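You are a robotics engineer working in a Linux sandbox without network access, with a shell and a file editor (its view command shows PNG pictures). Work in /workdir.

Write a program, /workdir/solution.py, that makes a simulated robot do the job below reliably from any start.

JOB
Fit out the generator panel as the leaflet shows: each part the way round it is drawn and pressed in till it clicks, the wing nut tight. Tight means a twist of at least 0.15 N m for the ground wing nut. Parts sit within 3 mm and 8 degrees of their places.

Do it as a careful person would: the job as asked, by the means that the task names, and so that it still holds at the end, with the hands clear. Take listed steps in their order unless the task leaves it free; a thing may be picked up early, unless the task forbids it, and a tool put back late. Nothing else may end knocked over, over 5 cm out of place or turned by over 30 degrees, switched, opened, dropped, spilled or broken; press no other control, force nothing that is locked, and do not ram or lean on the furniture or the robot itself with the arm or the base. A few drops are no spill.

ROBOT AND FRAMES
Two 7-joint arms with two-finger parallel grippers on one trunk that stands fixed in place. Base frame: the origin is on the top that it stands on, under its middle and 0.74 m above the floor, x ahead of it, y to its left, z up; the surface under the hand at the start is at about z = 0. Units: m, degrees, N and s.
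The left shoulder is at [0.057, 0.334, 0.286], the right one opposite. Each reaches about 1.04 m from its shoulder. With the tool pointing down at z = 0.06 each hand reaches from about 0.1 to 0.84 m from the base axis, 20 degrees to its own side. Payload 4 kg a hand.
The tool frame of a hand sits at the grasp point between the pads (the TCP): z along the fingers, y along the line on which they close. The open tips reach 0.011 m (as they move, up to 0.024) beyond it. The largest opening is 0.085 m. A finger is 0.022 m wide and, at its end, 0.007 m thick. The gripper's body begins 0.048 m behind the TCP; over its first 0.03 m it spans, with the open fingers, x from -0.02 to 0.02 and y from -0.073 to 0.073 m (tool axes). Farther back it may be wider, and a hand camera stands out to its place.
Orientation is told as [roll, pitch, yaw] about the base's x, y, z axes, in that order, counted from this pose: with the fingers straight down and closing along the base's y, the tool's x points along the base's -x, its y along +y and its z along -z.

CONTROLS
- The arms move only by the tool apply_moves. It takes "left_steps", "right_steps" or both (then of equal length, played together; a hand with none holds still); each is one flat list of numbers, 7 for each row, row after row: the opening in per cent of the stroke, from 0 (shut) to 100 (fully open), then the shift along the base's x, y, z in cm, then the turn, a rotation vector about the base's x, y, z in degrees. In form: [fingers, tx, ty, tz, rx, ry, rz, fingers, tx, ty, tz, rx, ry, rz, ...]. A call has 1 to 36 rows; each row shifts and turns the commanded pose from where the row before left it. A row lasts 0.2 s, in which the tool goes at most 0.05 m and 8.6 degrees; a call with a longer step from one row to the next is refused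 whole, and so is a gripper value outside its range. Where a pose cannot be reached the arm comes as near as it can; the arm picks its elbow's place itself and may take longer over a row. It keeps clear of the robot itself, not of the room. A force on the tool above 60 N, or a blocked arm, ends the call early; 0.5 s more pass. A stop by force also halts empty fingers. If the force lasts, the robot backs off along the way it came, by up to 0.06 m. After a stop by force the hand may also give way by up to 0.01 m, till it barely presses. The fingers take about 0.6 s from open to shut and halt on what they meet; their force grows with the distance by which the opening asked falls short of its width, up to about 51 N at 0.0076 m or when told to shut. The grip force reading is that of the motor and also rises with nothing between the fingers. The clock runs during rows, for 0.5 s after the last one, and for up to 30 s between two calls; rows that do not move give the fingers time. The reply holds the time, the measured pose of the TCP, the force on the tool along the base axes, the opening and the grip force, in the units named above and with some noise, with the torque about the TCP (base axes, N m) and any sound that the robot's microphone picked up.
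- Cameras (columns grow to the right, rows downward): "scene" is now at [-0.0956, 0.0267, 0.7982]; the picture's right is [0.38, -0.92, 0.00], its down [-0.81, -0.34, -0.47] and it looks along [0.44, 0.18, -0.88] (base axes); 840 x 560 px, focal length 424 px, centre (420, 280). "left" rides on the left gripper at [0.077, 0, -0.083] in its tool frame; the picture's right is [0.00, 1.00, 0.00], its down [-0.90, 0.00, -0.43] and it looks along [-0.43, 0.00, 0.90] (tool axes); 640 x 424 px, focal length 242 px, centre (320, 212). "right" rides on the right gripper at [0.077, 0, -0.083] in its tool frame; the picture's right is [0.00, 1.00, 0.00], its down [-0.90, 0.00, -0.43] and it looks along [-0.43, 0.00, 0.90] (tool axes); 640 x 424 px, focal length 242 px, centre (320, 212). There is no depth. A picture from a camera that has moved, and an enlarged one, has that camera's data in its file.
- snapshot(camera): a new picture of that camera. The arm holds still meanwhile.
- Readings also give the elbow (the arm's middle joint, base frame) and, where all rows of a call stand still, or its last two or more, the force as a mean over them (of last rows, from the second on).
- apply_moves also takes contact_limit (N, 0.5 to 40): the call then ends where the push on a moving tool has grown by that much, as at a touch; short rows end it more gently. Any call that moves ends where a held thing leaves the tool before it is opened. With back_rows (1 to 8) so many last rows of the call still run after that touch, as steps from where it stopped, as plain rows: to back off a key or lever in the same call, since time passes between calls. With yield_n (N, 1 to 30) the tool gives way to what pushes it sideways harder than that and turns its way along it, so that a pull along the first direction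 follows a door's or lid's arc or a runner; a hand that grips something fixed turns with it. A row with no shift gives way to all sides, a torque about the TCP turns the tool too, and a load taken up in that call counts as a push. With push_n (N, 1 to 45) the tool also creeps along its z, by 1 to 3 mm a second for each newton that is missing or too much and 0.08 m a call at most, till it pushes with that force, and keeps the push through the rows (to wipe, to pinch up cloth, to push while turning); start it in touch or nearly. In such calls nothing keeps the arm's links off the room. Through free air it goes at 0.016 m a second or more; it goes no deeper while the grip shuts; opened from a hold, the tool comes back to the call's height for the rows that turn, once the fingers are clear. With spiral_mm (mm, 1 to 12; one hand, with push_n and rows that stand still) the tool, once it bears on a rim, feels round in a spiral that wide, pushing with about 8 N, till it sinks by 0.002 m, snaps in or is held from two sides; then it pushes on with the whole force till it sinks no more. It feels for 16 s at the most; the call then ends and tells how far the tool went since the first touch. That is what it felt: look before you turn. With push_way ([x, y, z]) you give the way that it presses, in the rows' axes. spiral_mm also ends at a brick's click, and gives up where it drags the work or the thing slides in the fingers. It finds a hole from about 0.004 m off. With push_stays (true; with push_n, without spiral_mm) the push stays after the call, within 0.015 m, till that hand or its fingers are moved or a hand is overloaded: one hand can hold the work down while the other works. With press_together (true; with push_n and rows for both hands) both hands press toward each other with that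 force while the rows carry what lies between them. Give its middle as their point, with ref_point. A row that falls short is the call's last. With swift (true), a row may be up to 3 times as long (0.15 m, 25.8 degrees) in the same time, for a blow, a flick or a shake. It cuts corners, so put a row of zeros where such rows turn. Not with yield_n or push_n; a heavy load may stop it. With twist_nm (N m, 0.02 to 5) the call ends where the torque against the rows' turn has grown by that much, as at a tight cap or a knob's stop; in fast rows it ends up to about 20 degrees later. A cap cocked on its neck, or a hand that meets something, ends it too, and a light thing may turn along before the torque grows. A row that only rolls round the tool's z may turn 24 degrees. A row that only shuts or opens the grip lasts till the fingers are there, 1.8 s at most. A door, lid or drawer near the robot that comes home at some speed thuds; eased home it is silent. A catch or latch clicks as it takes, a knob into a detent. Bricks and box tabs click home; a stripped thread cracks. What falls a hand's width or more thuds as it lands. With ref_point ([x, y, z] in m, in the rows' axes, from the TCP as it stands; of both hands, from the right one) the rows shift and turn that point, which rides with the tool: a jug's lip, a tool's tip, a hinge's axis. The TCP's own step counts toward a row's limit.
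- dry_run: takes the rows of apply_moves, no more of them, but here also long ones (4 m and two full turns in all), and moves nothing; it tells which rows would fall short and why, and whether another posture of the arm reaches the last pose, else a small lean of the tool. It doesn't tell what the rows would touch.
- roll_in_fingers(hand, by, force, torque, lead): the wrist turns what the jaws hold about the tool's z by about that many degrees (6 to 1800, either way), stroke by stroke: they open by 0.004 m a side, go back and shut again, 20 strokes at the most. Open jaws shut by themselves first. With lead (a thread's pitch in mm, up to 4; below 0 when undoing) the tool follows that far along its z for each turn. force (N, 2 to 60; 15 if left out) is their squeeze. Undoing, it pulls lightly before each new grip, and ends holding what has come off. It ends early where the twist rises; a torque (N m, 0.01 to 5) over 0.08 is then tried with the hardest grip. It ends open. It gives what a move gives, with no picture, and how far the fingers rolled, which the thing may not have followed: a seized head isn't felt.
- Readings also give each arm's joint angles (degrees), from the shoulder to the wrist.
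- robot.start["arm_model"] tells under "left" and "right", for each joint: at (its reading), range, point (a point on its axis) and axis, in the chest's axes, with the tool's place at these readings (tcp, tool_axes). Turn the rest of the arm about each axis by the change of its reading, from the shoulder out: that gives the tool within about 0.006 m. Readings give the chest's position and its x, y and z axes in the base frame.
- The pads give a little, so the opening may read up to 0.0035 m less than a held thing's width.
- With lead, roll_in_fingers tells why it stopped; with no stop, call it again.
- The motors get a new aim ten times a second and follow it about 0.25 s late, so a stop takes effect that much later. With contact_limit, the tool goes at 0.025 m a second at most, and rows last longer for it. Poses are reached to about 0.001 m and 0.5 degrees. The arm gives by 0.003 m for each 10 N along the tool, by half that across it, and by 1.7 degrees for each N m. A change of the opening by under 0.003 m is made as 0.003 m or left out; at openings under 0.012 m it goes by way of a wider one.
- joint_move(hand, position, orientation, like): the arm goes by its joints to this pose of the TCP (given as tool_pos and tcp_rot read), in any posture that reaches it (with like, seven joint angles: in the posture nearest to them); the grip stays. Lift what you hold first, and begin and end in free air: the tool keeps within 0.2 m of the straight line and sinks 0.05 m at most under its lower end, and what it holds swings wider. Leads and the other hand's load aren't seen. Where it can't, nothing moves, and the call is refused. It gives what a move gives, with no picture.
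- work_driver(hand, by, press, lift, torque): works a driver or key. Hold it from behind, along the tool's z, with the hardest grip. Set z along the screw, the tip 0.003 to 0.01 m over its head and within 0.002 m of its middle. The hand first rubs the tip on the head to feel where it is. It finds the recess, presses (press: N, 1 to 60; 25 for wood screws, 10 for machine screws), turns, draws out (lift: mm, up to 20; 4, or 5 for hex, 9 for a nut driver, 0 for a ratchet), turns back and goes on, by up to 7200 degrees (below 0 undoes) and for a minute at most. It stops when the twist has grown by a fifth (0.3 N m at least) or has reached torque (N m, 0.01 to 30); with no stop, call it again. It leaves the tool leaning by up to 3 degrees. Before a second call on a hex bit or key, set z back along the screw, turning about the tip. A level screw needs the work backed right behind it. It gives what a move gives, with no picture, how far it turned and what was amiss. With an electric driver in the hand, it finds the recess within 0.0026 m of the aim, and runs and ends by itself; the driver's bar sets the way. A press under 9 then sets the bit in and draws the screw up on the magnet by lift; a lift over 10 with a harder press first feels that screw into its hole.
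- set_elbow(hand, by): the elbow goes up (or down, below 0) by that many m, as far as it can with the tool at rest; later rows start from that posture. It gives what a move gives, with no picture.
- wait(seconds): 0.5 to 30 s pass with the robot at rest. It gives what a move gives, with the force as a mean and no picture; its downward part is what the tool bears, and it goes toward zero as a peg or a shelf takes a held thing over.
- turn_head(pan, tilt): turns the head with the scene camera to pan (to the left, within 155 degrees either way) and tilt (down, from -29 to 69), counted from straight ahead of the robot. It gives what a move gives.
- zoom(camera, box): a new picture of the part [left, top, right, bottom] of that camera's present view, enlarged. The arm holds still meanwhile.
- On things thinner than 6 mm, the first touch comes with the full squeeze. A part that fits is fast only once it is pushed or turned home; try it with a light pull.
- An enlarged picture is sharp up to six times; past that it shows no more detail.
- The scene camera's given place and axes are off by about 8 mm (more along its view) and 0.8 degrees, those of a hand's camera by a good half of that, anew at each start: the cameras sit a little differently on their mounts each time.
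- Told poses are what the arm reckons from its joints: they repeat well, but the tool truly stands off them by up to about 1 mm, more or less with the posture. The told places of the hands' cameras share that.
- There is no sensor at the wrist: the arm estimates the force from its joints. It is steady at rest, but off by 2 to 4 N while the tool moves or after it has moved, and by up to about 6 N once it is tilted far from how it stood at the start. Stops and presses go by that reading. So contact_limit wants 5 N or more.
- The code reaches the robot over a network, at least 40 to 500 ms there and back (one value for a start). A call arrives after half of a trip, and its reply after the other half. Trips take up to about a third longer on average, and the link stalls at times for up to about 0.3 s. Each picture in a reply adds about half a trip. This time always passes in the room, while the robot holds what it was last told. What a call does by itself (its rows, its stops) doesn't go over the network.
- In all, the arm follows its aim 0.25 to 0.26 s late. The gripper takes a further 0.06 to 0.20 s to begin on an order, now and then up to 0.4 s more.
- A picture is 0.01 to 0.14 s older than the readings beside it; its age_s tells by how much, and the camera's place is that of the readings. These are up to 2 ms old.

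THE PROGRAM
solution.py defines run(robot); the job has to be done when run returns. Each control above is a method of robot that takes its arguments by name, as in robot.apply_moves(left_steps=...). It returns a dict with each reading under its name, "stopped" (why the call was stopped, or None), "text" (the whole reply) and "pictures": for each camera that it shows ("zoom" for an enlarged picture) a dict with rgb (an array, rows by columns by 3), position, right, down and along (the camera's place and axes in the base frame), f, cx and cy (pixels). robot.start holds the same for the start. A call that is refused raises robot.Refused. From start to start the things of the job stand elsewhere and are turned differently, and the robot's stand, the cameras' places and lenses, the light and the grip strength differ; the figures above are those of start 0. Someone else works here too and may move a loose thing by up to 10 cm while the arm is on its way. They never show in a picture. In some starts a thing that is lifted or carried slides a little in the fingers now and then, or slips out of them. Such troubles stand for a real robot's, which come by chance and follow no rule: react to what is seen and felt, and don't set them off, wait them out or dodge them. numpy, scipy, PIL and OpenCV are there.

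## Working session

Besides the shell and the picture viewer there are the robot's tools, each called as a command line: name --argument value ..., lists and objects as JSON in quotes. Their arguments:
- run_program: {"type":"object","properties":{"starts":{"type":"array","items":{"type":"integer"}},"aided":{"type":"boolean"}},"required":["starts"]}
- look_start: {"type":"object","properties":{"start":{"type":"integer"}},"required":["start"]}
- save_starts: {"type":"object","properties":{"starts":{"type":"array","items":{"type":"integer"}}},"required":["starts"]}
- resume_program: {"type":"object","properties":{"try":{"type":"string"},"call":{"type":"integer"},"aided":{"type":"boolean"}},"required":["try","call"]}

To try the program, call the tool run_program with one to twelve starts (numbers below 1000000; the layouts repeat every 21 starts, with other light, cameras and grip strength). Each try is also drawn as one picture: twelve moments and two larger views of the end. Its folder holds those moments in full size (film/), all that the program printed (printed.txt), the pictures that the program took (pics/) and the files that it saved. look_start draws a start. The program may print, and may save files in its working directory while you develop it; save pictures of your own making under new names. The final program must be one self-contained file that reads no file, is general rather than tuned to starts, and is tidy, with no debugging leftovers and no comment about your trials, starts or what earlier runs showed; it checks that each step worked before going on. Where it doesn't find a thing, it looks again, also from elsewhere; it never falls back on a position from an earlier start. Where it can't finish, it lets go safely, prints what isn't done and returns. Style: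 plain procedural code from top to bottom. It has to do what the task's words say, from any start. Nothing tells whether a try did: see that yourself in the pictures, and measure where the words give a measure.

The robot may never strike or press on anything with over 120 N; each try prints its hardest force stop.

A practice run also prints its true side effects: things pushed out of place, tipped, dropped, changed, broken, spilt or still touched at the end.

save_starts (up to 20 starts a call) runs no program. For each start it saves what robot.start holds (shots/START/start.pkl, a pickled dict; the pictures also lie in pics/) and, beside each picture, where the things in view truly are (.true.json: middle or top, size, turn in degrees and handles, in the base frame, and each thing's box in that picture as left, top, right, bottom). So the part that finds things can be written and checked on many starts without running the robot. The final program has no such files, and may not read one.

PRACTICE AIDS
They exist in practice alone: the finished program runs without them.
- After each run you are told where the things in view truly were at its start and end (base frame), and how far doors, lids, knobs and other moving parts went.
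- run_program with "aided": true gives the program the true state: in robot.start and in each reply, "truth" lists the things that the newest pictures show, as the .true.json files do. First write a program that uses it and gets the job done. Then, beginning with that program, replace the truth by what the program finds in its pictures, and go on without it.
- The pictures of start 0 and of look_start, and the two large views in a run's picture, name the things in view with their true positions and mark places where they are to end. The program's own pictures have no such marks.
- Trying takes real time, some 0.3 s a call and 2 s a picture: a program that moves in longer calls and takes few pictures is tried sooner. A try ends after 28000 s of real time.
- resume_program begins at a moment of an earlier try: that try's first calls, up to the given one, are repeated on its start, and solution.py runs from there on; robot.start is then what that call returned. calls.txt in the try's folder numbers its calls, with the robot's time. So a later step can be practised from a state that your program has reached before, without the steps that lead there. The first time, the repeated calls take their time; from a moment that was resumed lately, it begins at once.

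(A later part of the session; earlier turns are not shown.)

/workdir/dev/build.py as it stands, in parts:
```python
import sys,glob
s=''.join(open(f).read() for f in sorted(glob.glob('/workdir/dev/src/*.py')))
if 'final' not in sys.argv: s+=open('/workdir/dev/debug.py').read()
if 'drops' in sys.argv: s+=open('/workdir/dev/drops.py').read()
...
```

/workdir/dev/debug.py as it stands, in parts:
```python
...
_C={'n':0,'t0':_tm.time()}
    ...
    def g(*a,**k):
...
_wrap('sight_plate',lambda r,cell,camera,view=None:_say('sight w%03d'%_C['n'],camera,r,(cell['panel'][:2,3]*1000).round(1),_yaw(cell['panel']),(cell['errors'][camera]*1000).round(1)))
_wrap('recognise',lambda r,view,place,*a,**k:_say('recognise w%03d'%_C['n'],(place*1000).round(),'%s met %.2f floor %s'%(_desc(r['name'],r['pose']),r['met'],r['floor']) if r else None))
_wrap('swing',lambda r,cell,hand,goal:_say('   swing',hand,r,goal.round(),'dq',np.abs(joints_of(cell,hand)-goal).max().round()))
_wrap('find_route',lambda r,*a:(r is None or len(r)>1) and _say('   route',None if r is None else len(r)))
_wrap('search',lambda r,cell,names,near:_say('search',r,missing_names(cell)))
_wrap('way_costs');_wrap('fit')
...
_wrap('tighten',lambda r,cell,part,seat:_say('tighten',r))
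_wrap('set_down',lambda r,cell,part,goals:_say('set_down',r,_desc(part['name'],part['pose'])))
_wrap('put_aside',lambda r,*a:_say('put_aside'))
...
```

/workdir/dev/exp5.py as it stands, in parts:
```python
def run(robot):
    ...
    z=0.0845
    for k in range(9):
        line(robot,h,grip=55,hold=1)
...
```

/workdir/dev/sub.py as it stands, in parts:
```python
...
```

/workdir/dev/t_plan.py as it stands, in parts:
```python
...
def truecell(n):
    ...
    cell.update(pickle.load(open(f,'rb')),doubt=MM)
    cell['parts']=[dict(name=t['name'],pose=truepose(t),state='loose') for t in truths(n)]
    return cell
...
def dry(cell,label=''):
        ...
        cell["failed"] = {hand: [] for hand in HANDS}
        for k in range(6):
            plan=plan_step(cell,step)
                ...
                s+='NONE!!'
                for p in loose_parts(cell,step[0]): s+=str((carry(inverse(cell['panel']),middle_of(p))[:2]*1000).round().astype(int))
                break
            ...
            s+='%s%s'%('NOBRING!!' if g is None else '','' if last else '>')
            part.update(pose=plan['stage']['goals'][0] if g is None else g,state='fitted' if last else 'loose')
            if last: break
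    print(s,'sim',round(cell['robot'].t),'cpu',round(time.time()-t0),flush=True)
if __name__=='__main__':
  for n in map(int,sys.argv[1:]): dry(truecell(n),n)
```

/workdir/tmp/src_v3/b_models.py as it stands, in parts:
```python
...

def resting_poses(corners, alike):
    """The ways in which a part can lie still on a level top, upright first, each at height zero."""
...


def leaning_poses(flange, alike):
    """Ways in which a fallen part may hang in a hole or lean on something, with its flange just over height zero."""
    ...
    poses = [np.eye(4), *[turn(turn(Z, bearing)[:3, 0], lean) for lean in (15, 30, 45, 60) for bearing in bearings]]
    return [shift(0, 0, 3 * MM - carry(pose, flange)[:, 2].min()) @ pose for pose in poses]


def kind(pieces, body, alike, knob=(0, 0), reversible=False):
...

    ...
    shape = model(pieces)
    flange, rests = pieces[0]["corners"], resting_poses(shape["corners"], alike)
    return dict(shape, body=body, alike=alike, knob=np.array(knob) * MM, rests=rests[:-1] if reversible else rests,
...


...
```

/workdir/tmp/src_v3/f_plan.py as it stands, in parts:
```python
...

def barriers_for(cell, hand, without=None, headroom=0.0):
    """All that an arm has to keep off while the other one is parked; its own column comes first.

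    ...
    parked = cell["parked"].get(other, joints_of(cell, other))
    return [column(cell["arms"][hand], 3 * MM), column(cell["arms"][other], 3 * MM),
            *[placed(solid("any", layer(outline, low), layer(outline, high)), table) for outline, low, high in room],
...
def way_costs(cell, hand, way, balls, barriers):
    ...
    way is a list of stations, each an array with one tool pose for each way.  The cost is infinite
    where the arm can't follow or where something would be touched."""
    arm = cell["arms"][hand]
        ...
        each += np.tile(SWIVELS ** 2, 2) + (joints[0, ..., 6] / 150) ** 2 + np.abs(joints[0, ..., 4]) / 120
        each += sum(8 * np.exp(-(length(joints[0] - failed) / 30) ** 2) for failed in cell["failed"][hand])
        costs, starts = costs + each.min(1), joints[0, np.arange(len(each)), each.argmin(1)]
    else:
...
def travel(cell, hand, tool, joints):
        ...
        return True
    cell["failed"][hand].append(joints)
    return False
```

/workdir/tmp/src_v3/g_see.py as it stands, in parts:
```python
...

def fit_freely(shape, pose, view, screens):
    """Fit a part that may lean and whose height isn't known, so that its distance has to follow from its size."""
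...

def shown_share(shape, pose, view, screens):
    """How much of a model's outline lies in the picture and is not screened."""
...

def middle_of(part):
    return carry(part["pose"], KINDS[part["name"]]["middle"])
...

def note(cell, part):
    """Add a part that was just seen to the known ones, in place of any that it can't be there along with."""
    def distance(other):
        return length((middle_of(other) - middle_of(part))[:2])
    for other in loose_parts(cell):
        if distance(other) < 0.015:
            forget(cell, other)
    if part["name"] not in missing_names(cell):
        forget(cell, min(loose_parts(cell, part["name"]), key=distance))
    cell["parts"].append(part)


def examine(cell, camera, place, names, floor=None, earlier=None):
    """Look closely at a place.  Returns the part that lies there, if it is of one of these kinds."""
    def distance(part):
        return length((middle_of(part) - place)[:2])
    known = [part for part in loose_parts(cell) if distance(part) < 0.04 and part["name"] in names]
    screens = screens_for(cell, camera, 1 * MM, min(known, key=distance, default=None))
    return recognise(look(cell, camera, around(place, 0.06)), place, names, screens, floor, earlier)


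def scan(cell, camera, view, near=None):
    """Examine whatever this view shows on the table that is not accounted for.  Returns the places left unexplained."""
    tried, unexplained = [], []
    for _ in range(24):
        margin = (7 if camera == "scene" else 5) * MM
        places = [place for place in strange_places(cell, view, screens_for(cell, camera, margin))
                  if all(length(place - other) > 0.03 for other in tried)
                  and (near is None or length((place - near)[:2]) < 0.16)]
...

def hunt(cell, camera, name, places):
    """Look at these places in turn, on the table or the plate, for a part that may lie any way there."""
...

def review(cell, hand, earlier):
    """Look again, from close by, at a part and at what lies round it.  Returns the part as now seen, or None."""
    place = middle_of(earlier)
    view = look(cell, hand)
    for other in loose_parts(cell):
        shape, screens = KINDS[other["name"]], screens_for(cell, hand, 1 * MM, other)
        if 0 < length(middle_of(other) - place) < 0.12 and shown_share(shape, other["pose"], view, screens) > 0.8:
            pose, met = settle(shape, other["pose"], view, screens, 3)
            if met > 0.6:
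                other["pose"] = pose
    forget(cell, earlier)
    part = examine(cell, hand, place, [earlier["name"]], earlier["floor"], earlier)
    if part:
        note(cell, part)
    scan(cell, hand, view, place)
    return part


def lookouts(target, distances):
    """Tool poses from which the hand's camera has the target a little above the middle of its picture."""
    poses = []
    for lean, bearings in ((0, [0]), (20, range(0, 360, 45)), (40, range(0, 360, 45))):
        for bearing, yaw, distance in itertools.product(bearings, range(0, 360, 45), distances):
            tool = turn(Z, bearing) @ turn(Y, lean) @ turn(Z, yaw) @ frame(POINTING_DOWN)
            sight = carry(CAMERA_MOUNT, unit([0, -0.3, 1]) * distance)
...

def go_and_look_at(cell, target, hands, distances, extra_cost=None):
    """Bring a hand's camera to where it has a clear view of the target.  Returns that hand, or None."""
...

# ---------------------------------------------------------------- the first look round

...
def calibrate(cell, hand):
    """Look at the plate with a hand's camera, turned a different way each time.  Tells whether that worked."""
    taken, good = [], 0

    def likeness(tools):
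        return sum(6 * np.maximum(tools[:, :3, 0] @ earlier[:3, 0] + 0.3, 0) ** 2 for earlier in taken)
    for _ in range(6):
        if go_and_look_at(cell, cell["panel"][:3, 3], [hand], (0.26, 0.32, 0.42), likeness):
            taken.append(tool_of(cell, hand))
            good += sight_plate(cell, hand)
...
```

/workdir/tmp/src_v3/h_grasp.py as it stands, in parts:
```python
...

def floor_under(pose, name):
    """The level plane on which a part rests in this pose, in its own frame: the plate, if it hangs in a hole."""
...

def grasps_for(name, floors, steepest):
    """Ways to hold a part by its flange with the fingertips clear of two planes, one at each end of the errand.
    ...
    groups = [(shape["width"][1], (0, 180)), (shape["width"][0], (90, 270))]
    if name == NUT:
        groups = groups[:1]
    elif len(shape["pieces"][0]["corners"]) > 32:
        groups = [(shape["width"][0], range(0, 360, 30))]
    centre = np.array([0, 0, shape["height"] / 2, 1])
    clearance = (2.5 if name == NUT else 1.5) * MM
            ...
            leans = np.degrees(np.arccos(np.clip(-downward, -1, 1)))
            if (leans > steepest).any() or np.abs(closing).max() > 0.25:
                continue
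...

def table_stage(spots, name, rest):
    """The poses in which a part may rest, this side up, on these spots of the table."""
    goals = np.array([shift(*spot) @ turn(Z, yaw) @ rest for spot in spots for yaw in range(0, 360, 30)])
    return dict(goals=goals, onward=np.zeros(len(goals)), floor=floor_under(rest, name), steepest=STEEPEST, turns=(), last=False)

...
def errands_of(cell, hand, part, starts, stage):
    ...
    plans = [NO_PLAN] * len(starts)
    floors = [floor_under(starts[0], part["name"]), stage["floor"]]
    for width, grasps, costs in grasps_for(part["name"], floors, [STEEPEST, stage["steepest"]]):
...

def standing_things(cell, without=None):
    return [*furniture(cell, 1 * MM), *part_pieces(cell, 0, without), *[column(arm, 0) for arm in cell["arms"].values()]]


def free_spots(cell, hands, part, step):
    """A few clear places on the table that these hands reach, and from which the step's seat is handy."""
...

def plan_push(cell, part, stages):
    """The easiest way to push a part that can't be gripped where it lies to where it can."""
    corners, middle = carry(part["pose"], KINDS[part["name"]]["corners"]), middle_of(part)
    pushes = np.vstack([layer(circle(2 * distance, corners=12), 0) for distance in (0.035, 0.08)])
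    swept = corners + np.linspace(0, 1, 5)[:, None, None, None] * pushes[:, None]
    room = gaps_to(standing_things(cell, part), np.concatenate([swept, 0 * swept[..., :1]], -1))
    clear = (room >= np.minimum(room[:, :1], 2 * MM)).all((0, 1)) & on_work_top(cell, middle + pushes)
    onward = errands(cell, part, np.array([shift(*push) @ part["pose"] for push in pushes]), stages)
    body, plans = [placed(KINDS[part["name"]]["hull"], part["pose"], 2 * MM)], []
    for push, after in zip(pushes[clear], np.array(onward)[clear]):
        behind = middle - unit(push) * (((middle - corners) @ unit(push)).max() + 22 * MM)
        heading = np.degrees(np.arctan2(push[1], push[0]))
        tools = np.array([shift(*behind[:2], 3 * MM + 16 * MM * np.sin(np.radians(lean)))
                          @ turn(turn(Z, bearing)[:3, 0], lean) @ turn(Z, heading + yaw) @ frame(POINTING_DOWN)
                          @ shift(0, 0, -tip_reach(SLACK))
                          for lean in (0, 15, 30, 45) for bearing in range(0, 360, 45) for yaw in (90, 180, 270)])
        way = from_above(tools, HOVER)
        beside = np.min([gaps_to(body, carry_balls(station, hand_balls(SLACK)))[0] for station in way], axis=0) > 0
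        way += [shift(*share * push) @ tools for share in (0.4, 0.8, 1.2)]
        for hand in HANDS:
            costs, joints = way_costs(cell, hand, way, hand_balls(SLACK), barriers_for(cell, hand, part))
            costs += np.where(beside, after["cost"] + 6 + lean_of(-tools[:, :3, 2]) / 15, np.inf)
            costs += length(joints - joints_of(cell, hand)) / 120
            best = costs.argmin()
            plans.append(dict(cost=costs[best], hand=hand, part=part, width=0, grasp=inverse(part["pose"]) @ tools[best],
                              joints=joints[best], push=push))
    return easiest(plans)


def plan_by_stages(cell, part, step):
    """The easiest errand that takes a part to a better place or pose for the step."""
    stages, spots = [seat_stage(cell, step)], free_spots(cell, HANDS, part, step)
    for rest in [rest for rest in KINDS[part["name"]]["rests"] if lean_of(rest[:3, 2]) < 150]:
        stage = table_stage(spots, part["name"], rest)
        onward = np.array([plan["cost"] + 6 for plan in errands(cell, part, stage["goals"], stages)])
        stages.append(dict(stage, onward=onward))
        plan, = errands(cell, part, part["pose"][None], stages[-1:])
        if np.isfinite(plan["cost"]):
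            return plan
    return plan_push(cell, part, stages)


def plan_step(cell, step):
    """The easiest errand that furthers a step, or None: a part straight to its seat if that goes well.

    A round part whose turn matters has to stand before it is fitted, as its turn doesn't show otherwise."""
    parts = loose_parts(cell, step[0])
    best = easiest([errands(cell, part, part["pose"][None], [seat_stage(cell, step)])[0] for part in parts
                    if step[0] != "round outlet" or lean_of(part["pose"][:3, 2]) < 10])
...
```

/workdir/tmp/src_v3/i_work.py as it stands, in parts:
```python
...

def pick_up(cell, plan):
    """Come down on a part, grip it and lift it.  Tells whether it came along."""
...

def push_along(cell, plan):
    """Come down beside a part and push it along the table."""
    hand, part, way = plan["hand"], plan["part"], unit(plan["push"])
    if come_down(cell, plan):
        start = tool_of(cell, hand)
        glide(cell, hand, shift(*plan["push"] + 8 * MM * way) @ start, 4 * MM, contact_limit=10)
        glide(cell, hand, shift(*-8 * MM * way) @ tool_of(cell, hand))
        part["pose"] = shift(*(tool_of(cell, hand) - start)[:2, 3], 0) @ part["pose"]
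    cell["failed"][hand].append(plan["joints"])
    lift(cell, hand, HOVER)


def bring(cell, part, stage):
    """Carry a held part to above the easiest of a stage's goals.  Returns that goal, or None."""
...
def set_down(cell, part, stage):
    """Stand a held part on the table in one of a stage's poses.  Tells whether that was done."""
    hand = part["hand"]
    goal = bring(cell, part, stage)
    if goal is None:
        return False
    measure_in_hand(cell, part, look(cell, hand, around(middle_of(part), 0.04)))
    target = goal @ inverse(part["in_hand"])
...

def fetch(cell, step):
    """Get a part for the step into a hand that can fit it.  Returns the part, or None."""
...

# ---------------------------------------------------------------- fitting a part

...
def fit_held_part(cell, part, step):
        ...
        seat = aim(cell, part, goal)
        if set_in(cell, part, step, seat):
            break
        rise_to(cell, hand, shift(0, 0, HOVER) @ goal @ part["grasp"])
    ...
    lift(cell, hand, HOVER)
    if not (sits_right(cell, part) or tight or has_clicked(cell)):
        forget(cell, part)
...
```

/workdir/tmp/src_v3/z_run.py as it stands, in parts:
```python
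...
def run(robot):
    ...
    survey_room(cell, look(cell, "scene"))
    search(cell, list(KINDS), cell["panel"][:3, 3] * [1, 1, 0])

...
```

```bash
cd /workdir/dev; cat > e1.py <<'EOF'
from sub import *
# ---- models
swap('src/b_models.py','def resting_poses','def leaning_poses','''def resting_poses(pieces, alike):
    """The ways in which a part can lie still on a level top, upright first, each at height zero."""
    solids = [piece["corners"] for piece in pieces if piece["planes"] is not None]
    centre = np.average([piece.mean(0) for piece in solids], axis=0, weights=[ConvexHull(piece).volume for piece in solids])
    corners = np.vstack(solids)
    planes = ConvexHull(corners).equations
    bearings = range(0, 360 // alike, 90) if alike else [0]
    poses = []
    for down, off in itertools.product([-Z, *[turn(Z, bearing)[:3, 0] for bearing in bearings], Z], (1.5, -1.5)):
        met = -(planes @ [*centre + off * MM * Z, 1]) / np.maximum(planes[:, :3] @ down, 1e-6)
        pose = grounded(frame(Rotation.align_vectors([-Z], [planes[met.argmin(), :3]])[0].as_matrix()), corners)
        if not poses or pose[2, :3] @ poses[-1][2, :3] < 0.99:
            poses.append(pose)
    return poses


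''')
sub('src/b_models.py','def resting_poses','''def grounded(pose, corners):
    """The pose raised or lowered until the lowest of these corners is at height zero."""
    return shift(0, 0, -carry(pose, corners)[:, 2].min()) @ pose


def resting_poses''',
'shift(0, 0, 3 * MM - carry(pose, flange)[:, 2].min()) @ pose','shift(0, 0, 3 * MM) @ grounded(pose, flange)',
'resting_poses(shape["corners"], alike)','resting_poses(pieces, alike)')
# ---- planning
sub('src/f_plan.py','column(cell["arms"][hand], 3 * MM), column(cell["arms"][other], 3 * MM)','column(cell["arms"][hand], 10 * MM), column(cell["arms"][other], 10 * MM)',
'''        each += sum(8 * np.exp(-(length(joints[0] - failed) / 30) ** 2) for failed in cell["failed"][hand])
''','''        for failed in cell["failed"][hand]:
            costs += 8 * np.exp(-(((way[0] - failed) / [0.6, 0.6, 0.6, 0.06]) ** 2).sum((1, 2)))
''',
'''where the arm can't follow or where something would be touched."""''','''where the arm can't follow or where something would be touched, and higher near a way that failed."""''',
'''    cell["failed"][hand].append(joints)
''','''    cell["failed"][hand].append(tool)
''')
sub('src/h_grasp.py','''    if name == NUT:
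        groups = groups[:1]
    elif len(shape["pieces"][0]["corners"]) > 32:
        groups = [(shape["width"][0], range(0, 360, 30))]
''','''    slanted = 0.55
    if name == NUT:
        groups = groups[:1]
    elif len(shape["pieces"][0]["corners"]) > 32:
        groups, slanted = [(shape["width"][0], range(0, 360, 30))], 0.25
''','np.abs(closing).max() > 0.25','np.abs(closing).max() > slanted')
swap('src/h_grasp.py','def plan_push','def plan_step','''def plan_push(cell, part, stages):
    """The easiest way to push a part that is hard to grip where it lies: if possible, to where it is easier."""
    corners, middle = carry(part["pose"], KINDS[part["name"]]["corners"]), middle_of(part)
    pushes = np.vstack([layer(circle(2 * distance, corners=12), 0) for distance in (0.035, 0.08)])
    above = np.maximum(corners, [-np.inf, -np.inf, part["floor"] + 5 * MM])
    swept = above + np.linspace(0, 1, 5)[:, None, None, None] * pushes[:, None]
    room = gaps_to(standing_things(cell, part), np.concatenate([swept, 0 * swept[..., :1]], -1))
    clear = (room >= np.minimum(room[:, :1], 2 * MM)).all((0, 1)) & on_work_top(cell, middle + pushes)
    if part["floor"]:
        clear &= (np.abs(carry(inverse(cell["panel"]), middle + pushes))[:, :2] < [0.17, 0.06]).all(1)
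    onward = errands(cell, part, np.array([shift(*push) @ part["pose"] for push in pushes]), stages)
    body, plans = [placed(KINDS[part["name"]]["hull"], part["pose"], 2 * MM)], []
    for push, after in zip(pushes[clear], np.array(onward)[clear]):
        behind = middle - unit(push) * (((middle - corners) @ unit(push)).max() + 22 * MM)
        heading = np.degrees(np.arctan2(push[1], push[0]))
        tools = np.array([shift(*behind[:2], part["floor"] + 3 * MM + 16 * MM * np.sin(np.radians(lean)))
                          @ turn(turn(Z, bearing)[:3, 0], lean) @ turn(Z, heading + yaw) @ frame(POINTING_DOWN)
                          @ shift(0, 0, -tip_reach(SLACK))
                          for lean in (0, 15, 30, 45) for bearing in range(0, 360, 45) for yaw in (90, 180, 270)])
        way = from_above(tools, HOVER)
        beside = np.min([gaps_to(body, carry_balls(station, hand_balls(SLACK)))[0] for station in way], axis=0) > 0
        way += [shift(*share * push) @ tools for share in (0.4, 0.8, 1.2)]
        for hand in HANDS:
            costs, joints = way_costs(cell, hand, way, hand_balls(SLACK), barriers_for(cell, hand, part))
            costs += np.where(beside, min(after["cost"], 80) + 8 + lean_of(-tools[:, :3, 2]) / 15, np.inf)
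            costs += length(joints - joints_of(cell, hand)) / 120
            best = costs.argmin()
            plans.append(dict(cost=costs[best], hand=hand, part=part, width=0, grasp=inverse(part["pose"]) @ tools[best],
                              joints=joints[best], push=push))
    return easiest(plans)


def plan_by_stages(cell, part, step):
    """The easiest errand that takes a part to a better place or pose for the step.

    It is stood upright or else laid on its side.  One that is upside down is only turned so far
    that it settles on its side by itself."""
    name, plans = part["name"], []
    stages, spots = [seat_stage(cell, step)], free_spots(cell, HANDS, part, step)
    for rest in [rest for rest in KINDS[name]["rests"] if lean_of(rest[:3, 2]) < 150]:
        stage = table_stage(spots, name, rest)
        onward = np.array([plan["cost"] + 6 for plan in errands(cell, part, stage["goals"], stages[:2])])
        if len(stages) > 1 and lean_of(part["pose"][:3, 2]) > 150:
            tipped = turn(np.cross(Z, rest[:3, 2]), 108 - lean_of(rest[:3, 2])) @ rest
            stage = table_stage(spots, name, grounded(tipped, KINDS[name]["corners"]))
        stages.append(dict(stage, onward=onward))
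        plans += errands(cell, part, part["pose"][None], stages[-1:])
        if plans[-1]["cost"] < 28:
            return plans[-1]
    return easiest([*plans, plan_push(cell, part, stages)])


''')
sub('src/h_grasp.py','''    A round part whose turn matters has to stand before it is fitted, as its turn doesn't show otherwise."""
    parts = loose_parts(cell, step[0])
''','''    Of two like parts, one that lies on the plate comes first.  A round part whose turn matters has
    to stand before it is fitted, as its turn doesn't show otherwise."""
    parts = loose_parts(cell, step[0])
    parts = [part for part in parts if part["floor"]] or parts
''')
swap('src/h_grasp.py','def floor_under','def grasps_for','''def floor_under(pose, floor):
    """The level plane at this height, in the frame of a part that has this pose."""
    return pose[2] - [0, 0, 0, floor]


''')
sub('src/h_grasp.py','floor=floor_under(rest, name)','floor=floor_under(rest, 0)','def table_stage(spots, name, rest)','def table_stage(spots, rest)',
'floor_under(starts[0], part["name"])','floor_under(starts[0], part["floor"])','table_stage(spots, name, rest)','table_stage(spots, rest)','table_stage(spots, name, grounded','table_stage(spots, grounded')
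EOF
python3 e1.py; grep -n "floor" src/*.py | grep -v "^src/h_" | cut -c1-170
```

```text
src/g_see.py:163:def recognise(view, place, names, screens, floor=None, earlier=None):
src/g_see.py:166:    It rests on the table, unless a floor is given: then it may lie or lean any way at about that height.
src/g_see.py:168:    if floor is None:
src/g_see.py:171:        lies = [(name, shift(0, 0, floor) @ lie) for name in names for lie in KINDS[name]["rests"] + KINDS[name]["leans"]]
src/g_see.py:175:        pose, met = settle(shape, pose, view, screens, 1.5) if floor is None else fit_freely(shape, pose, view, screens)
src/g_see.py:177:        part = dict(name=name, pose=pose, state="loose", floor=floor, met=met, worth=shown * (met - 0.45))
src/g_see.py:182:                and (floor is not None or colours_agree(shape, pose, view, screens))
src/g_see.py:220:def examine(cell, camera, place, names, floor=None, earlier=None):
src/g_see.py:226:    return recognise(look(cell, camera, around(place, 0.06)), place, names, screens, floor, earlier)
src/g_see.py:273:    part = examine(cell, hand, place, [earlier["name"]], earlier["floor"], earlier)
src/i_work.py:92:    part.update(pose=pose, state=state, floor=None)
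```

```bash
cd /workdir/dev; cat > e2.py <<'EOF'
from sub import *
G='src/g_see.py'
swap(G,'def fit_freely','def shown_share','''def fit_freely(shape, pose, view, screens, eye, doubt):
    """Fit a part that may lean, and may be `doubt` mm nearer to an eye or farther from it."""
    axes = Rotation.align_vectors([carry(pose, shape["middle"]) - eye], [Z])[0].as_matrix()
    pose = fit(shape, pose, view, [2, 2, doubt, 8, 8, 6], axes, screens)[0]
    return fit(shape, pose, view, [1, 1, 0.4 * doubt, 3, 3, 3], axes, screens)


''')
swap(G,'def recognise','def middle_of','''def sighted(name, pose, met, view, screens, **more):
    """A part as a view shows it.  Its worth grows with the length of outline that bears it out."""
    shape = KINDS[name]
    shown = seen_spans(shape, pose, view, outline_points(shape, pose, view, screens)).sum()
    floor = PLATE_HEIGHT * (carry(pose, shape["height"] / 2 * Z)[2] > PLATE_HEIGHT - 4 * MM)
    return dict(name=name, pose=pose, state="loose", floor=floor, met=met, worth=shown * (met - 0.45),
                share=shown_share(shape, pose, view, screens), **more)


def recognise(view, place, names, screens, earlier=None):
    """The part of one of these kinds that rests on the table near a place, or None.

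    Less proof is asked for where it bears out an earlier sight of a part."""
    guesses = rough_poses(view, place, [(name, rest) for name in names for rest in KINDS[name]["rests"]])
    if earlier and any(rest[2, :3] @ earlier["pose"][2, :3] > 0.99 for rest in KINDS[earlier["name"]]["rests"]):
        guesses.append((earlier["name"], earlier["pose"]))
    found = []
    for name, pose in guesses:
        part = sighted(name, *settle(KINDS[name], pose, view, screens, 1.5), view, screens, fallen=False)
        if earlier and length(middle_of(part) - middle_of(earlier)) < 8 * MM:
            proved = part["met"] > 0.47 and part["share"] > 0.45
        else:
            proved = part["met"] > (0.52 if name in BARE_METAL else 0.58) and part["share"] > 0.6 \\
                and colours_agree(KINDS[name], part["pose"], view, screens)
        if proved:
            found.append(part)
    return max(found, key=lambda part: part["worth"], default=None)


def recognise_fallen(view, place, name, screens):
    """The ways in which a fallen part may rest or lean near a place on the table or the plate."""
    shape, raised = KINDS[name], shift(0, 0, PLATE_HEIGHT * (place[2] > PLATE_HEIGHT))
    resting = [(name, raised @ rest) for rest in shape["rests"]]
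    leaning = [(name, raised @ lean) for lean in shape["leans"]]
    fits = [settle(shape, pose, view, screens, 1.5) for _, pose in rough_poses(view, place, resting)]
    fits += [fit_freely(shape, pose, view, screens, view["pose"][:3, 3], 8)
             for _, pose in rough_poses(view, place, resting + leaning)]
    found = [sighted(name, pose, met, view, screens, fallen=True) for pose, met in fits]
    return [part for part in found if part["met"] > 0.55 and part["share"] > 0.55]


''')
swap(G,'def note','def scan','''def note(cell, part):
    """Add a part that was just seen to the known ones, in place of any that it can't be there along with."""
    def distance(other):
        return length((middle_of(other) - middle_of(part))[:2])
    same = [other for other in loose_parts(cell) if distance(other) < 0.015]
    if not same and part["name"] not in missing_names(cell):
        same = [min(loose_parts(cell, part["name"]), key=distance)]
    if same and same[0]["name"] == part["name"]:
        same[0].update(part)
        return
    for other in same:
        forget(cell, other)
    if part["name"] not in missing_names(cell):
        forget(cell, min(loose_parts(cell, part["name"]), key=distance))
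    cell["parts"].append(part)
    cell["last seen"].pop(part["name"], None)


def examine(cell, camera, place, names, earlier=None):
    """Look closely at a place on the table.  Returns the part that rests there, if it is of one of these kinds."""
    def distance(part):
        return length((middle_of(part) - place)[:2])
    known = [part for part in loose_parts(cell) if distance(part) < 0.04 and part["name"] in names]
    screens = screens_for(cell, camera, 1 * MM, min(known, key=distance, default=None))
    return recognise(look(cell, camera, around(place, 0.06)), place, names, screens, earlier)


''')
sub(G,'''    same = [other for other in loose_parts(cell) if distance(other) < 0.015]
    if not same and part["name"] not in missing_names(cell):
        same = [min(loose_parts(cell, part["name"]), key=distance)]
    if same and same[0]["name"] == part["name"]:
        same[0].update(part)
        return
    for other in same:
        forget(cell, other)
''','''    for other in loose_parts(cell):
        if distance(other) < 0.015 and other["name"] == part["name"]:
            other.update(part)
            return
        if distance(other) < 0.015:
            forget(cell, other)
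''')
swap(G,'def hunt','def lookouts','''def review(cell, hand, earlier):
    """Look again, from close by, at a part and at what lies round it.  Returns the part as now seen, or None."""
    name, place = earlier["name"], middle_of(earlier)
    view = look(cell, hand)
    for other in loose_parts(cell):
        shape, screens = KINDS[other["name"]], screens_for(cell, hand, 1 * MM, other)
        if 0 < length(middle_of(other) - place) < 0.12 and shown_share(shape, other["pose"], view, screens) > 0.8:
            pose, met = settle(shape, other["pose"], view, screens, 3)
            if met > 0.6:
                other["pose"] = pose
    forget(cell, earlier)
    if earlier["fallen"]:
        close, screens = look(cell, hand, around(place, 0.04)), screens_for(cell, hand, 1 * MM)
        pose, met = fit_freely(KINDS[name], earlier["pose"], close, screens, close["pose"][:3, 3], 1.5)
        part = sighted(name, pose, met, close, screens, fallen=True) if met > 0.5 else None
    else:
        part = examine(cell, hand, place, [name], earlier)
    if part:
        note(cell, part)
    scan(cell, hand, view, place)
    return part


''')
swap(G,'def go_and_look_at','# ---------------------------------------------------------------- the first look','''def go_and_look_at(cell, target, hands, distances, earlier_eyes=(), earlier_tools=()):
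    """Bring a hand's camera to where it has a clear view of the target.  Returns that hand, or None.

    It looks from another side than the earlier eyes did, and turned another way than the earlier tools."""
    tools = lookouts(target, distances)
    eyes = (tools @ CAMERA_MOUNT)[:, :3, 3]
    standing = [*furniture(cell, 1 * MM), *[column(arm, 15 * MM) for arm in cell["arms"].values()]]
    blocked = np.array([screened(standing, eye, target[None] + [0, 0, 5 * MM])[0] for eye in eyes])
    viewing = np.where(blocked, np.inf, lean_of(unit(eyes - target)) / 25 + 5 * length(eyes - target))
    viewing += sum(8 * np.exp(-(length(unit(eyes - target) - unit(eye - target)) / 0.4) ** 2) for eye in earlier_eyes)
    viewing += sum(6 * np.maximum(tools[:, :3, 0] @ tool[:3, 0] + 0.3, 0) ** 2 for tool in earlier_tools)
    options = []
    for hand in hands:
        costs, joints = way_costs(cell, hand, [tools], hand_balls(WIDEST) + [0, 0, 0, 0.02],
                                  barriers_for(cell, hand, headroom=70 * MM))
        costs += viewing + np.abs(joints - joints_of(cell, hand)).max(1) / 150
        options += [(costs[k], hand, tools[k], joints[k]) for k in np.argsort(costs)[:3] if np.isfinite(costs[k])]
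    for _, hand, tool, joints in sorted(options, key=lambda option: option[0]):
        if travel(cell, hand, tool, joints):
            return hand
    return None


def hunt(cell, camera, name, places):
    """Look at these places in turn for a part that may have fallen any way there.

    The best guesses are put to the test from a second side, which also tells how far off the part lies."""
    eye, guesses = cell["wide"][camera]["pose"][:3, 3], []
    for place in places:
        guesses += recognise_fallen(look(cell, camera, around(place, 0.06)), place, name, screens_for(cell, camera, 1 * MM))
        if any(guess["met"] > 0.78 for guess in guesses):
            break
    if not guesses:
        return
    guesses.sort(key=lambda guess: -guess["worth"])
    place = middle_of(guesses[0])
    camera = go_and_look_at(cell, place, HANDS, (0.2, 0.26), earlier_eyes=[eye])
    if camera is None:
        return
    view, screens = look(cell, camera, around(place, 0.05)), screens_for(cell, camera, 1 * MM)
    found = []
    for guess in [guess for guess in guesses if length(middle_of(guess) - place) < 0.03][:8]:
        part = sighted(name, *fit_freely(KINDS[name], guess["pose"], view, screens, eye, 8), view, screens, fallen=True)
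        if part["met"] + guess["met"] > 1.24 and part["met"] > 0.55 and part["share"] > 0.5:
            found.append(dict(part, worth=part["worth"] + guess["worth"]))
    if found:
        note(cell, max(found, key=lambda part: part["worth"]))


def hiding_places(cell, near):
    """Points at which a part may lie, and how likely each is for one that was last seen near a point, or never."""
    points = level_grid(cell["panel"][:3, 3], 0.8, 0.02, 15 * MM).reshape(-1, 3)
    points = points[on_work_top(cell, points)]
    points = points[gaps_to(standing_things(cell), np.c_[points, np.full(len(points), 0.01)][:, None]).min(0) > 0]
    if near is None:
        return points, np.exp(-(length(points - cell["panel"][:3, 3]) / 0.5) ** 2)
    plate = carry(cell["panel"], [[x * MM, y * MM, 10 * MM] for x in range(-175, 176, 50) for y in (-55, 0, 55)])
    points = np.vstack([points, plate]) if near[2] > 35 * MM else points
    away = length((points - near)[:, :2])
    return points, np.where(points[:, 2] > PLATE_HEIGHT, 8 * np.exp(-(away / 0.15) ** 2), 1 / (1 + (away / 0.2) ** 2))


def search(cell, names, near=None):
    """Look over the table, with the head and then with the hands, until none of these kinds is missing.

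    Whatever is not made out at first gets a closer look.  A part that was last seen near a point is
    also hunted for round it; on the plate too, if it may have fallen there."""
    def missing():
        return set(names) & set(missing_names(cell))
    points, likely = hiding_places(cell, near)
    on_plate, worth, doubted, eyes = points[:, 2] > PLATE_HEIGHT, likely.copy(), np.zeros(len(points), bool), []
    for hand in HANDS:
        if near is not None and length(tool_of(cell, hand)[:3, 3] - near) < 0.13:
            scan(cell, hand, look(cell, hand), near)
    for attempt in range(24):
        if not missing():
            break
        if attempt == 0:
            camera = "scene"
            for hand in HANDS:
                park(cell, hand)
        else:
            density = np.exp(-(length(points[:, None] - points) / 0.08) ** 2) @ worth
            target = points[(density * np.sqrt(worth)).argmax()]
            worth[length(points - target) < 0.04] *= 0.3
            camera = go_and_look_at(cell, target, HANDS, (0.24, 0.34), earlier_eyes=eyes[-3:])
            if camera is None:
                continue
        view = look(cell, camera)
        eye, unexplained = view["pose"][:3, 3], scan(cell, camera, view)
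        shown = in_picture(view, points, 15) & (pixel_size(view, points) < np.where(on_plate, 1.7, 3) * MM)
        clear = shown.copy()
        for among, margin in ((on_plate, 0), (~on_plate, 12 * MM)):
            clear[among] &= ~screened(screens_for(cell, camera, margin), eye, points[among])
        if camera == "scene":
            clear &= ~on_plate
        else:
            eyes.append(eye)
        if camera != "scene" and near is not None and missing():
            places = [place for place in [*unexplained, *points[clear & on_plate]] if length((place - near)[:2]) < 0.3]
            hunt(cell, camera, names[0], sorted(places, key=lambda place: length((place - near)[:2])))
        worth *= np.where(clear, np.where(on_plate, 0.4, 0.05), np.where(shown, 0.8, 1))
        doubtful = ~doubted & ~on_plate & np.any([length(points - place) < 0.03 for place in unexplained], axis=0)
        worth[doubtful], doubted[doubtful] = 12 * likely[doubtful], True
    return not missing()


''')
swap(G,'''    taken, good = [], 0
''','''            taken.append''','''    taken, good = [], 0
    for _ in range(6):
        if go_and_look_at(cell, cell["panel"][:3, 3], [hand], (0.26, 0.32, 0.42), earlier_tools=taken):
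''')
sub('src/h_grasp.py','''def standing_things(cell, without=None):
    return [*furniture(cell, 1 * MM), *part_pieces(cell, 0, without), *[column(arm, 0) for arm in cell["arms"].values()]]


''','')
sub('src/f_plan.py','def barriers_for','''def standing_things(cell, without=None):
    return [*furniture(cell, 1 * MM), *part_pieces(cell, 0, without), *[column(arm, 0) for arm in cell["arms"].values()]]


def barriers_for''')
sub('src/z_run.py','search(cell, list(KINDS), cell["panel"][:3, 3] * [1, 1, 0])','search(cell, list(KINDS))')

W='src/i_work.py'
swap(W,'def pick_up','def push_along','''def hover_of(plan):
    return shift(0, 0, HOVER) @ plan["part"]["pose"] @ plan["grasp"]


def take(plan, threaded):
    plan["part"].update(state="held", hand=plan["hand"], width=plan["width"], grasp=plan["grasp"],
                        in_hand=inverse(plan["grasp"]), threaded=threaded)


def pick_up(cell, plan):
    """Come down on a part, grip it and lift it.  Tells whether it came along."""
    hand, part, width = plan["hand"], plan["part"], plan["width"]
    if come_down(cell, plan):
        set_fingers(cell, hand, 0)
        if grips(cell, hand, width):
            take(plan, threaded=False)
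        else:
            set_fingers(cell, hand, width + SLACK)
    if part["state"] != "held":
        cell["failed"][hand].append(hover_of(plan))
    rise_to(cell, hand, hover_of(plan))
    return still_held(cell, part)


''')
swap(W,'def push_along','def bring','''def push_along(cell, plan):
    """Come down beside a part and push it along."""
    hand, part, way = plan["hand"], plan["part"], unit(plan["push"])
    cell["failed"][hand].append(hover_of(plan))
    if come_down(cell, plan):
        start = tool_of(cell, hand)
        glide(cell, hand, shift(*plan["push"] + 8 * MM * way) @ start, 4 * MM, contact_limit=10)
        glide(cell, hand, shift(*-8 * MM * way) @ tool_of(cell, hand))
        part["pose"] = shift(*(tool_of(cell, hand) - start)[:2, 3], 0) @ part["pose"]
    lift(cell, hand, HOVER)


''')
sub(W,'part.update(pose=pose, state=state, floor=None)','part.update(pose=pose, state=state, floor=0.0, fallen=False)',
'table_stage(spots, part["name"], rest)','table_stage(spots, rest)',
'''    lift(cell, hand, HOVER)
    return part["state"] == "loose"
''','''    lift(cell, hand, HOVER)
    if part["state"] == "loose":
        review(cell, hand, part)
''','''    """Stand a held part on the table in one of a stage's poses.  Tells whether that was done."""''','''    """Set a held part on the table in one of a stage's poses, if one can be reached, and see how it lies then."""''',
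'''    if goal is None:
        return False
    measure_in''','''    if goal is None:
        return
    measure_in''')
swap(W,'def fetch','# ---------------------------------------------------------------- fitting','''def on_its_stud(cell, part, step):
    off = carry(inverse(cell["panel"]), part["pose"][:3, 3]) - np.multiply(step[1], MM)
    return part["name"] == NUT and length(off[:2]) < 3 * MM and lean_of(part["pose"][:3, 2]) < 15


def fetch(cell, step):
    """Get a part for the step into a hand that can fit it.  Returns the part, or None.

    A nut that has fallen onto its stud has only to be turned, so it counts as taken once a hand is over it."""
    name, seen, setbacks = step[0], None, 0
    for _ in range(30):
        if name in missing_names(cell) and (name in cell["last seen"] or not loose_parts(cell, name)):
            search(cell, [name], cell["last seen"].pop(name, None))
        plan = plan_step(cell, step)
        if plan is None:
            setbacks += 1
            if setbacks == 3:
                break
            for part in loose_parts(cell, name):
                forget(cell, part)
            continue
        hand, part = plan["hand"], plan["part"]
        hover, tool = hover_of(plan), tool_of(cell, hand)
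        if part is not seen or length((hover - tool)[:3, 3]) > 0.025 or length(rotation_between(tool, hover)) > 15:
            set_fingers(cell, hand, plan["width"] + SLACK)
            if travel(cell, hand, hover, plan["joints"]):
                seen = review(cell, hand, part)
                if seen is None:
                    cell["failed"][hand].append(hover)
            continue
        seen = None
        if "push" in plan:
            push_along(cell, plan)
        elif plan["stage"]["last"] and on_its_stud(cell, part, step):
            take(plan, threaded=True)
            return part
        elif pick_up(cell, plan):
            if plan["stage"]["last"]:
                return part
            set_down(cell, part, plan["stage"])
            if part["state"] == "held":
                put_aside(cell, part, step)
    return None


''')
sub(W,'''        if set_in(cell, part, step, seat):
''','''        if part["threaded"] or set_in(cell, part, step, seat):
''','if not (sits_right(cell, part) or tight or has_clicked(cell)):','if not (tight or has_clicked(cell) or sits_right(cell, part)):')
sub('debug.py',"'%s met %.2f floor %s'%(_desc(r['name'],r['pose']),r['met'],r['floor'])","'%s met %.2f'%(_desc(r['name'],r['pose']),r['met'])",
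"lambda r,cell,names,near:_say('search'","lambda r,cell,names,near=None:_say('search'",
"_say('set_down',r,","_say('set_down',part['state'],",
'#MORE','''_wrap('recognise_fallen',lambda r,view,place,*a:r and _say('fallen? w%03d'%_C['n'],(place*1000).round(),len(r),*['%s met %.2f'%(_desc(p['name'],p['pose']),p['met']) for p in sorted(r,key=lambda p:-p['worth'])[:1]]))
_wrap('hunt',lambda r,cell,camera,name,places:places and _say('hunt w%03d'%_C['n'],len(places),*['FOUND %s met %.2f floor %.3f'%(_desc(name,p['pose']),p['met'],p['floor']) for p in loose_parts(cell,name) if p['fallen']]))
_wrap('review',lambda r,cell,hand,e:(r is None or r['fallen']) and _say('review',r and '%s met %.2f'%(_desc(r['name'],r['pose']),r['met'])))
_wrap('take',lambda r,plan,threaded:threaded and _say('THREADED'))
#MORE''')
sub('t_plan.py',"pose=truepose(t),state='loose')","pose=truepose(t),state='loose',floor=0.0,fallen=False)")
EOF
python3 e2.py && python3 build.py && (python3 t_plan.py $(seq 0 2 20) > ../tmp/p0.txt 2>&1 & python3 t_plan.py $(seq 1 2 19) > ../tmp/p1.txt 2>&1; wait; cat ../tmp/p0.txt ../tmp/p1.txt | sed 's/park .True, True.//; s/meter\|light//g' | cut -c1-330)
```

```text
2046 lines
0  [-150, -20]: coll=l19/36>r3/0 nut=r3/0 hour=l3/12 volt=l3/0 swit=l9/24 ligh=l3/0 ligh=l15/36>r2/0 squa=l6/12 squa=l6/24 brea=l12/24 brea=r19/96>r8/24 roun=r1/0 port=r2/0 cap=r3/12 sim 185 cpu 33
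2  [0, -60]: coll=l4/0 nut=l18/24>l3/0 hour=r2/0 volt=r2/0 swit=r17/60>r2/0 ligh=l2/0 ligh=l1/0 squa=l2/0 squa=r2/0 brea=l9/24 brea=r14/48>l2/0 roun=r2/0 port=r1/0 cap=l4/0 sim 166 cpu 19
4  [0, -60]: coll=l3/0 nut=r15/12>l4/0 hour=l2/0 volt=r3/0 swit=l14/48>l2/0 ligh=r2/0 ligh=r1/0 squa=r2/0 squa=l2/0 brea=r15/48>l2/0 brea=r23/120>l9/24 roun=r2/0 port=r1/0 cap=r3/12 sim 185 cpu 28
6  [-130, 10]: coll=r3/0 nut=l7/0 hour=r2/0 volt=l3/0 swit=r18/84>l9/24 ligh=r3/0 ligh=r2/0 squa=l3/0 squa=l5/24 brea=l10/24 brea=l17/60>r2/0 roun=r3/12 port=r4/12 cap=r3/0 sim 196 cpu 20
8  [-140, -20]: coll=r3/0 nut=r3/0 hour=l3/0 volt=l3/0 swit=r24/60>l4/0 - ligh=r5/24 squa=l7/12 squa=r13/24>r2/0 brea=r19/84>l9/24 brea=r17/84>l8/24 roun=r1/0 port=l3/0 cap=l2/0 sim 254 cpu 37
10  [-150, -20]: coll=r3/0 nut=r5/0 hour=r6/12 volt=l4/0 swit=l17/84>l9/24 ligh=l3/0 ligh=l2/0 squa=l5/12 squa=l6/24 brea=l15/60>r2/0 brea=r15/60>r2/0 roun=l5/12 port=l2/0 cap=l3/0 sim 185 cpu 31
12  [-140, -20]: coll=r3/0 nut=r4/0 hour=l4/0 volt=l4/0 swit=l9/24 ligh=l2/0 ligh=l2/0 squa=l5/12 squa=r3/0 brea=r14/24 brea=r15/60>r2/0 roun=r3/12 port=l3/0 cap=l2/0 sim 176 cpu 25
14  [-140, -20]: coll=r3/0 nut=l5/0 hour=l3/0 volt=r5/12 swit=l9/24 ligh=l3/12 ligh=l2/0 squa=r3/12 squa=l5/12 brea=l10/24 brea=l17/84>l7/24 roun=l3/12 port=l2/0 cap=l2/0 sim 174 cpu 24
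16  [-140, 20]: coll=r3/0 nut=r4/0 hour=l3/0 volt=l2/0 swit=l7/24 ligh=l2/0 ligh=l4/12 squa=l3/0 squa=l5/0 brea=l16/48>l3/0 brea=l21/84NOROUTE!!l21/84NOROUTE!!r24/120>l10/24 roun=r2/0 port=r2/0 cap=r2/0 sim 177 cpu 46
18  [-160, -20]: coll=r3/0 nut=r3/0 hour=l3/12 volt=l3/0 swit=l20/60>l4/0 ligh=l6/24 ligh=l3/0 squa=l4/12 squa=l6/12 brea=l15/60>r3/0 brea=r18/84>l9/24 roun=l4/12 port=r2/0 cap=r2/0 sim 177 cpu 17
20  [0, -60]: coll=l5/0 nut=l36/30PUSH[ 25 -25]>l19/12>l3/0 hour=r2/0 volt=r3/0 swit=r16/48>l2/0 ligh=l2/0 ligh=r2/0 squa=l2/0 squa=l2/0 brea=r8/24 brea=l21/96>r9/24 roun=r2/0 port=r2/12 cap=l8/24 sim 175 cpu 12
1  [0, -60]: coll=r4/0 nut=l4/0 hour=l2/0 volt=l2/0 swit=l15/60>r2/0 ligh=r1/0 ligh=r2/0 squa=r2/0 squa=l2/0 brea=l8/24 brea=r9/24 roun=l5/24 port=r14/48>r2/0 cap=l3/0 sim 162 cpu 20
3  [-130, -30]: coll=l4/0 nut=l3/0 hour=l3/0 volt=l3/0 swit=l20/96>l10/24 ligh=r5/24 - squa=l4/12 squa=l5/12 brea=r9/24 brea=l16/48>r2/0 roun=r2/0 port=l3/0 cap=l2/0 sim 184 cpu 18
5  [-140, 20]: coll=r3/0 nut=r18/24>r4/0 hour=r4/24 volt=l4/12 swit=l15/48>l3/0 ligh=l2/0 ligh=l3/0 squa=l2/0 squa=l3/0 brea=l16/48>l3/0 brea=r21/84>l10/24 roun=r2/0 port=r2/0 cap=r3/12 sim 173 cpu 27
7  [-140, -20]: coll=r4/12 nut=r4/0 hour=r3/12 volt=l4/12 - ligh=r4/12 ligh=l3/0 squa=l4/12 squa=l6/24 brea=l14/60>r2/0 brea=r15/48>r2/0 roun=r2/0 port=r3/12 cap=r2/0 sim 142 cpu 21
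9  [-60, 0]: coll=r3/0 nut=r17/24>r3/0 hour=l3/0 volt=l13/48>l2/0 swit=r9/24 ligh=r4/12 ligh=r5/24 squa=r3/0 squa=l6/24 brea=r19/84>r8/24 brea=l23/108>r8/24 roun=l3/0 port=r2/0 cap=l3/0 sim 206 cpu 29
11  [-130, -20]: - nut=l4/0 hour=l4/0 volt=l6/24 swit=l17/84>l9/24 ligh=l3/12 ligh=l3/12 squa=l6/24 squa=r7/12 brea=r17/48>r2/0 brea=r22/108>r9/24 roun=l6/12 port=l2/0 cap=l2/0 sim 166 cpu 31
13  [-140, -20]: coll=l4/0 nut=l4/0 hour=l3/0 volt=l4/0 swit=l18/60>l4/0 ligh=l3/0 ligh=l2/0 squa=l7/24 - brea=l15/60>r2/0 brea=l16/60>r2/0 roun=r1/0 port=r6/24 cap=r3/12 sim 167 cpu 23
15  [-160, -20]: coll=r4/0 nut=r3/0 hour=l4/0 volt=l4/0 swit=l9/24 ligh=l3/12 - squa=l4/12 squa=l6/12 brea=l20/84>r10/24 brea=r34/109PUSH[-21 -77]>r21/96>r9/24 roun=r2/0 port=r3/0 cap=r2/0 sim 145 cpu 38
17  [0, -60]: coll=l4/0 nut=l16/24>l3/0 hour=l2/0 volt=r2/0 swit=l10/24 ligh=l2/0 ligh=r3/0 squa=r2/0 squa=r2/0 brea=l14/60>l2/0 brea=r20/84>r8/24 roun=r2/0 port=l3/0 cap=l5/24 sim 168 cpu 28
19  [-60, 0]: coll=r3/0 nut=l4/0 hour=l2/0 volt=l3/12 swit=l22/84>l15/48>l2/0 ligh=l4/24 ligh=l2/0 squa=l12/36>l2/0 squa=l17/60>l3/0 brea=l10/24 brea=r16/60>l2/0 roun=l2/0 port=l3/12 cap=r2/0 sim 170 cpu 35
```

```bash
cd /workdir/dev; cat > drops.py <<'EOF'


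# ======== practice harness: let parts fall
_done=set();_aim=aim;_step=do_step;_pick=pick_up
def _drop(cell,part,off,how):
    hand=part['hand']
    if off.any(): glide(cell,hand,shift(*off)@tool_of(cell,hand))
    _say('DROP',part['name'],how,(off*1000).round())
    set_fingers(cell,hand,part['width']+0.004);set_fingers(cell,hand,0)
def pick_up(cell,plan):
    r=_pick(cell,plan)
    if r and _C['how']=='lift':
        _C['how']=None;_drop(cell,plan['part'],np.zeros(3),'lift');return still_held(cell,plan['part'])
    return r
def aim(cell,part,goal):
    rng=_C['rng'];how=_C['how'];_C['how']=None
    if how=='hover': _drop(cell,part,unit([*rng.normal(size=2),0])*rng.uniform(0.003,0.04)*(rng.random()<0.6),how)
    if how=='carry': _drop(cell,part,unit((cell['panel'][:3,3]-goal[:3,3])*[1,1,0]+[*rng.normal(size=2)*0.1,0])*rng.uniform(0.03,0.1)+Z*rng.uniform(0,0.03),how)
    return _aim(cell,part,goal)
def do_step(cell,step):
    rng=_C['rng']=np.random.default_rng(int(abs(cell['panel'][0,3]*1e7))+STEPS.index(step))
    _C['how']=rng.choice(['none','hover','carry','lift'],p=[.45,.25,.15,.15]);_step(cell,step);return True
EOF
cat > t_mc.py <<'EOF'
# planning on made-up layouts: parts shuffled, moved by up to 10 cm, some of them in any rest
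from t_plan import *
def made_up(n,seed,anyrest):
    rng=np.random.default_rng(seed);cell=truecell(n);parts=cell['parts'];cell['parts']=[]
    spots=[middle_of(p) for p in parts];rng.shuffle(spots)
    for p,s in zip(parts,spots):
        sh=KINDS[p['name']]
        for _ in range(200):
            T=p['pose'].copy()
            if rng.random()<anyrest: T=sh['rests'][rng.integers(len(sh['rests']))]
            T=turn(Z,rng.uniform(0,360))@T;T[:2,3]=0
            at=s+unit([*rng.normal(size=2),0])*rng.uniform(0,0.1)*(rng.random()<0.5 or _>0)
            T[:2,3]+=(at-carry(T,sh['middle']))[:2];c=carry(T,sh['corners'])
            if on_work_top(cell,at) and carry(inverse(cell['panel']),at)[1]>-0.3 and gaps_to(standing_things(cell),np.c_[c,np.zeros(len(c))][None]).min()>0.015: break
        else: continue
        cell['parts'].append(dict(p,pose=T))
    return cell
if __name__=='__main__':
    for seed in range(int(sys.argv[1]),int(sys.argv[2])): dry(made_up(seed%21,seed,float(sys.argv[3])),seed)
EOF
python3 - <<'EOF'
from sub import *
sub('t_plan.py',"            part.update(pose=plan['stage']['goals'][0] if g is None else g,","""            if g is not None and not last and 95<lean_of(g[:3,2])<120: g=grounded(shift(*g[:3,3])@turn(np.cross(Z,g[:3,2]),lean_of(KINDS[part['name']]['rests'][1][:3,2])-108)@frame(g[:3,:3]),KINDS[part['name']]['corners'])
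            part.update(pose=plan['stage']['goals'][0] if g is None else g,""","s+=str((carry(inverse(cell['panel']),middle_of(p))[:2]*1000).round().astype(int))","s+='%s%s^%d'%((carry(inverse(cell['panel']),middle_of(p))[:2]*1000).round().astype(int),(middle_of(p)[:2]*1000).round().astype(int),lean_of(p['pose'][:3,2]))",
"for k in range(6):","for k in range(9):","            if last: break\n","            if last: break\n        else: s+='GAVEUP!!'\n")
sub('t_sum.py',"re.search(r'DROP.*(\\[.*\\])',s)[1].replace('  ',' ')","re.search(r'DROP.* (\\w+) \\[',s)[1]","fl=re.findall(r'recognise (w\\d+).*floor 0',s)","fl=re.findall(r'hunt (w\\d+).*FOUND',s)",
"r'\\] plan [lr].*\\n(?:.*(?:swing|route).*\\n)+.*recognise.*\\] None'","'review None'),('hunt','hunt w'),('thr','THREADED'")
EOF
python3 build.py drops; (OMP_NUM_THREADS=1 nohup nice python3 t_mc.py 0 63 0.25 > ../tmp/mc0.txt 2>&1 &)
```

```text
2068 lines
```

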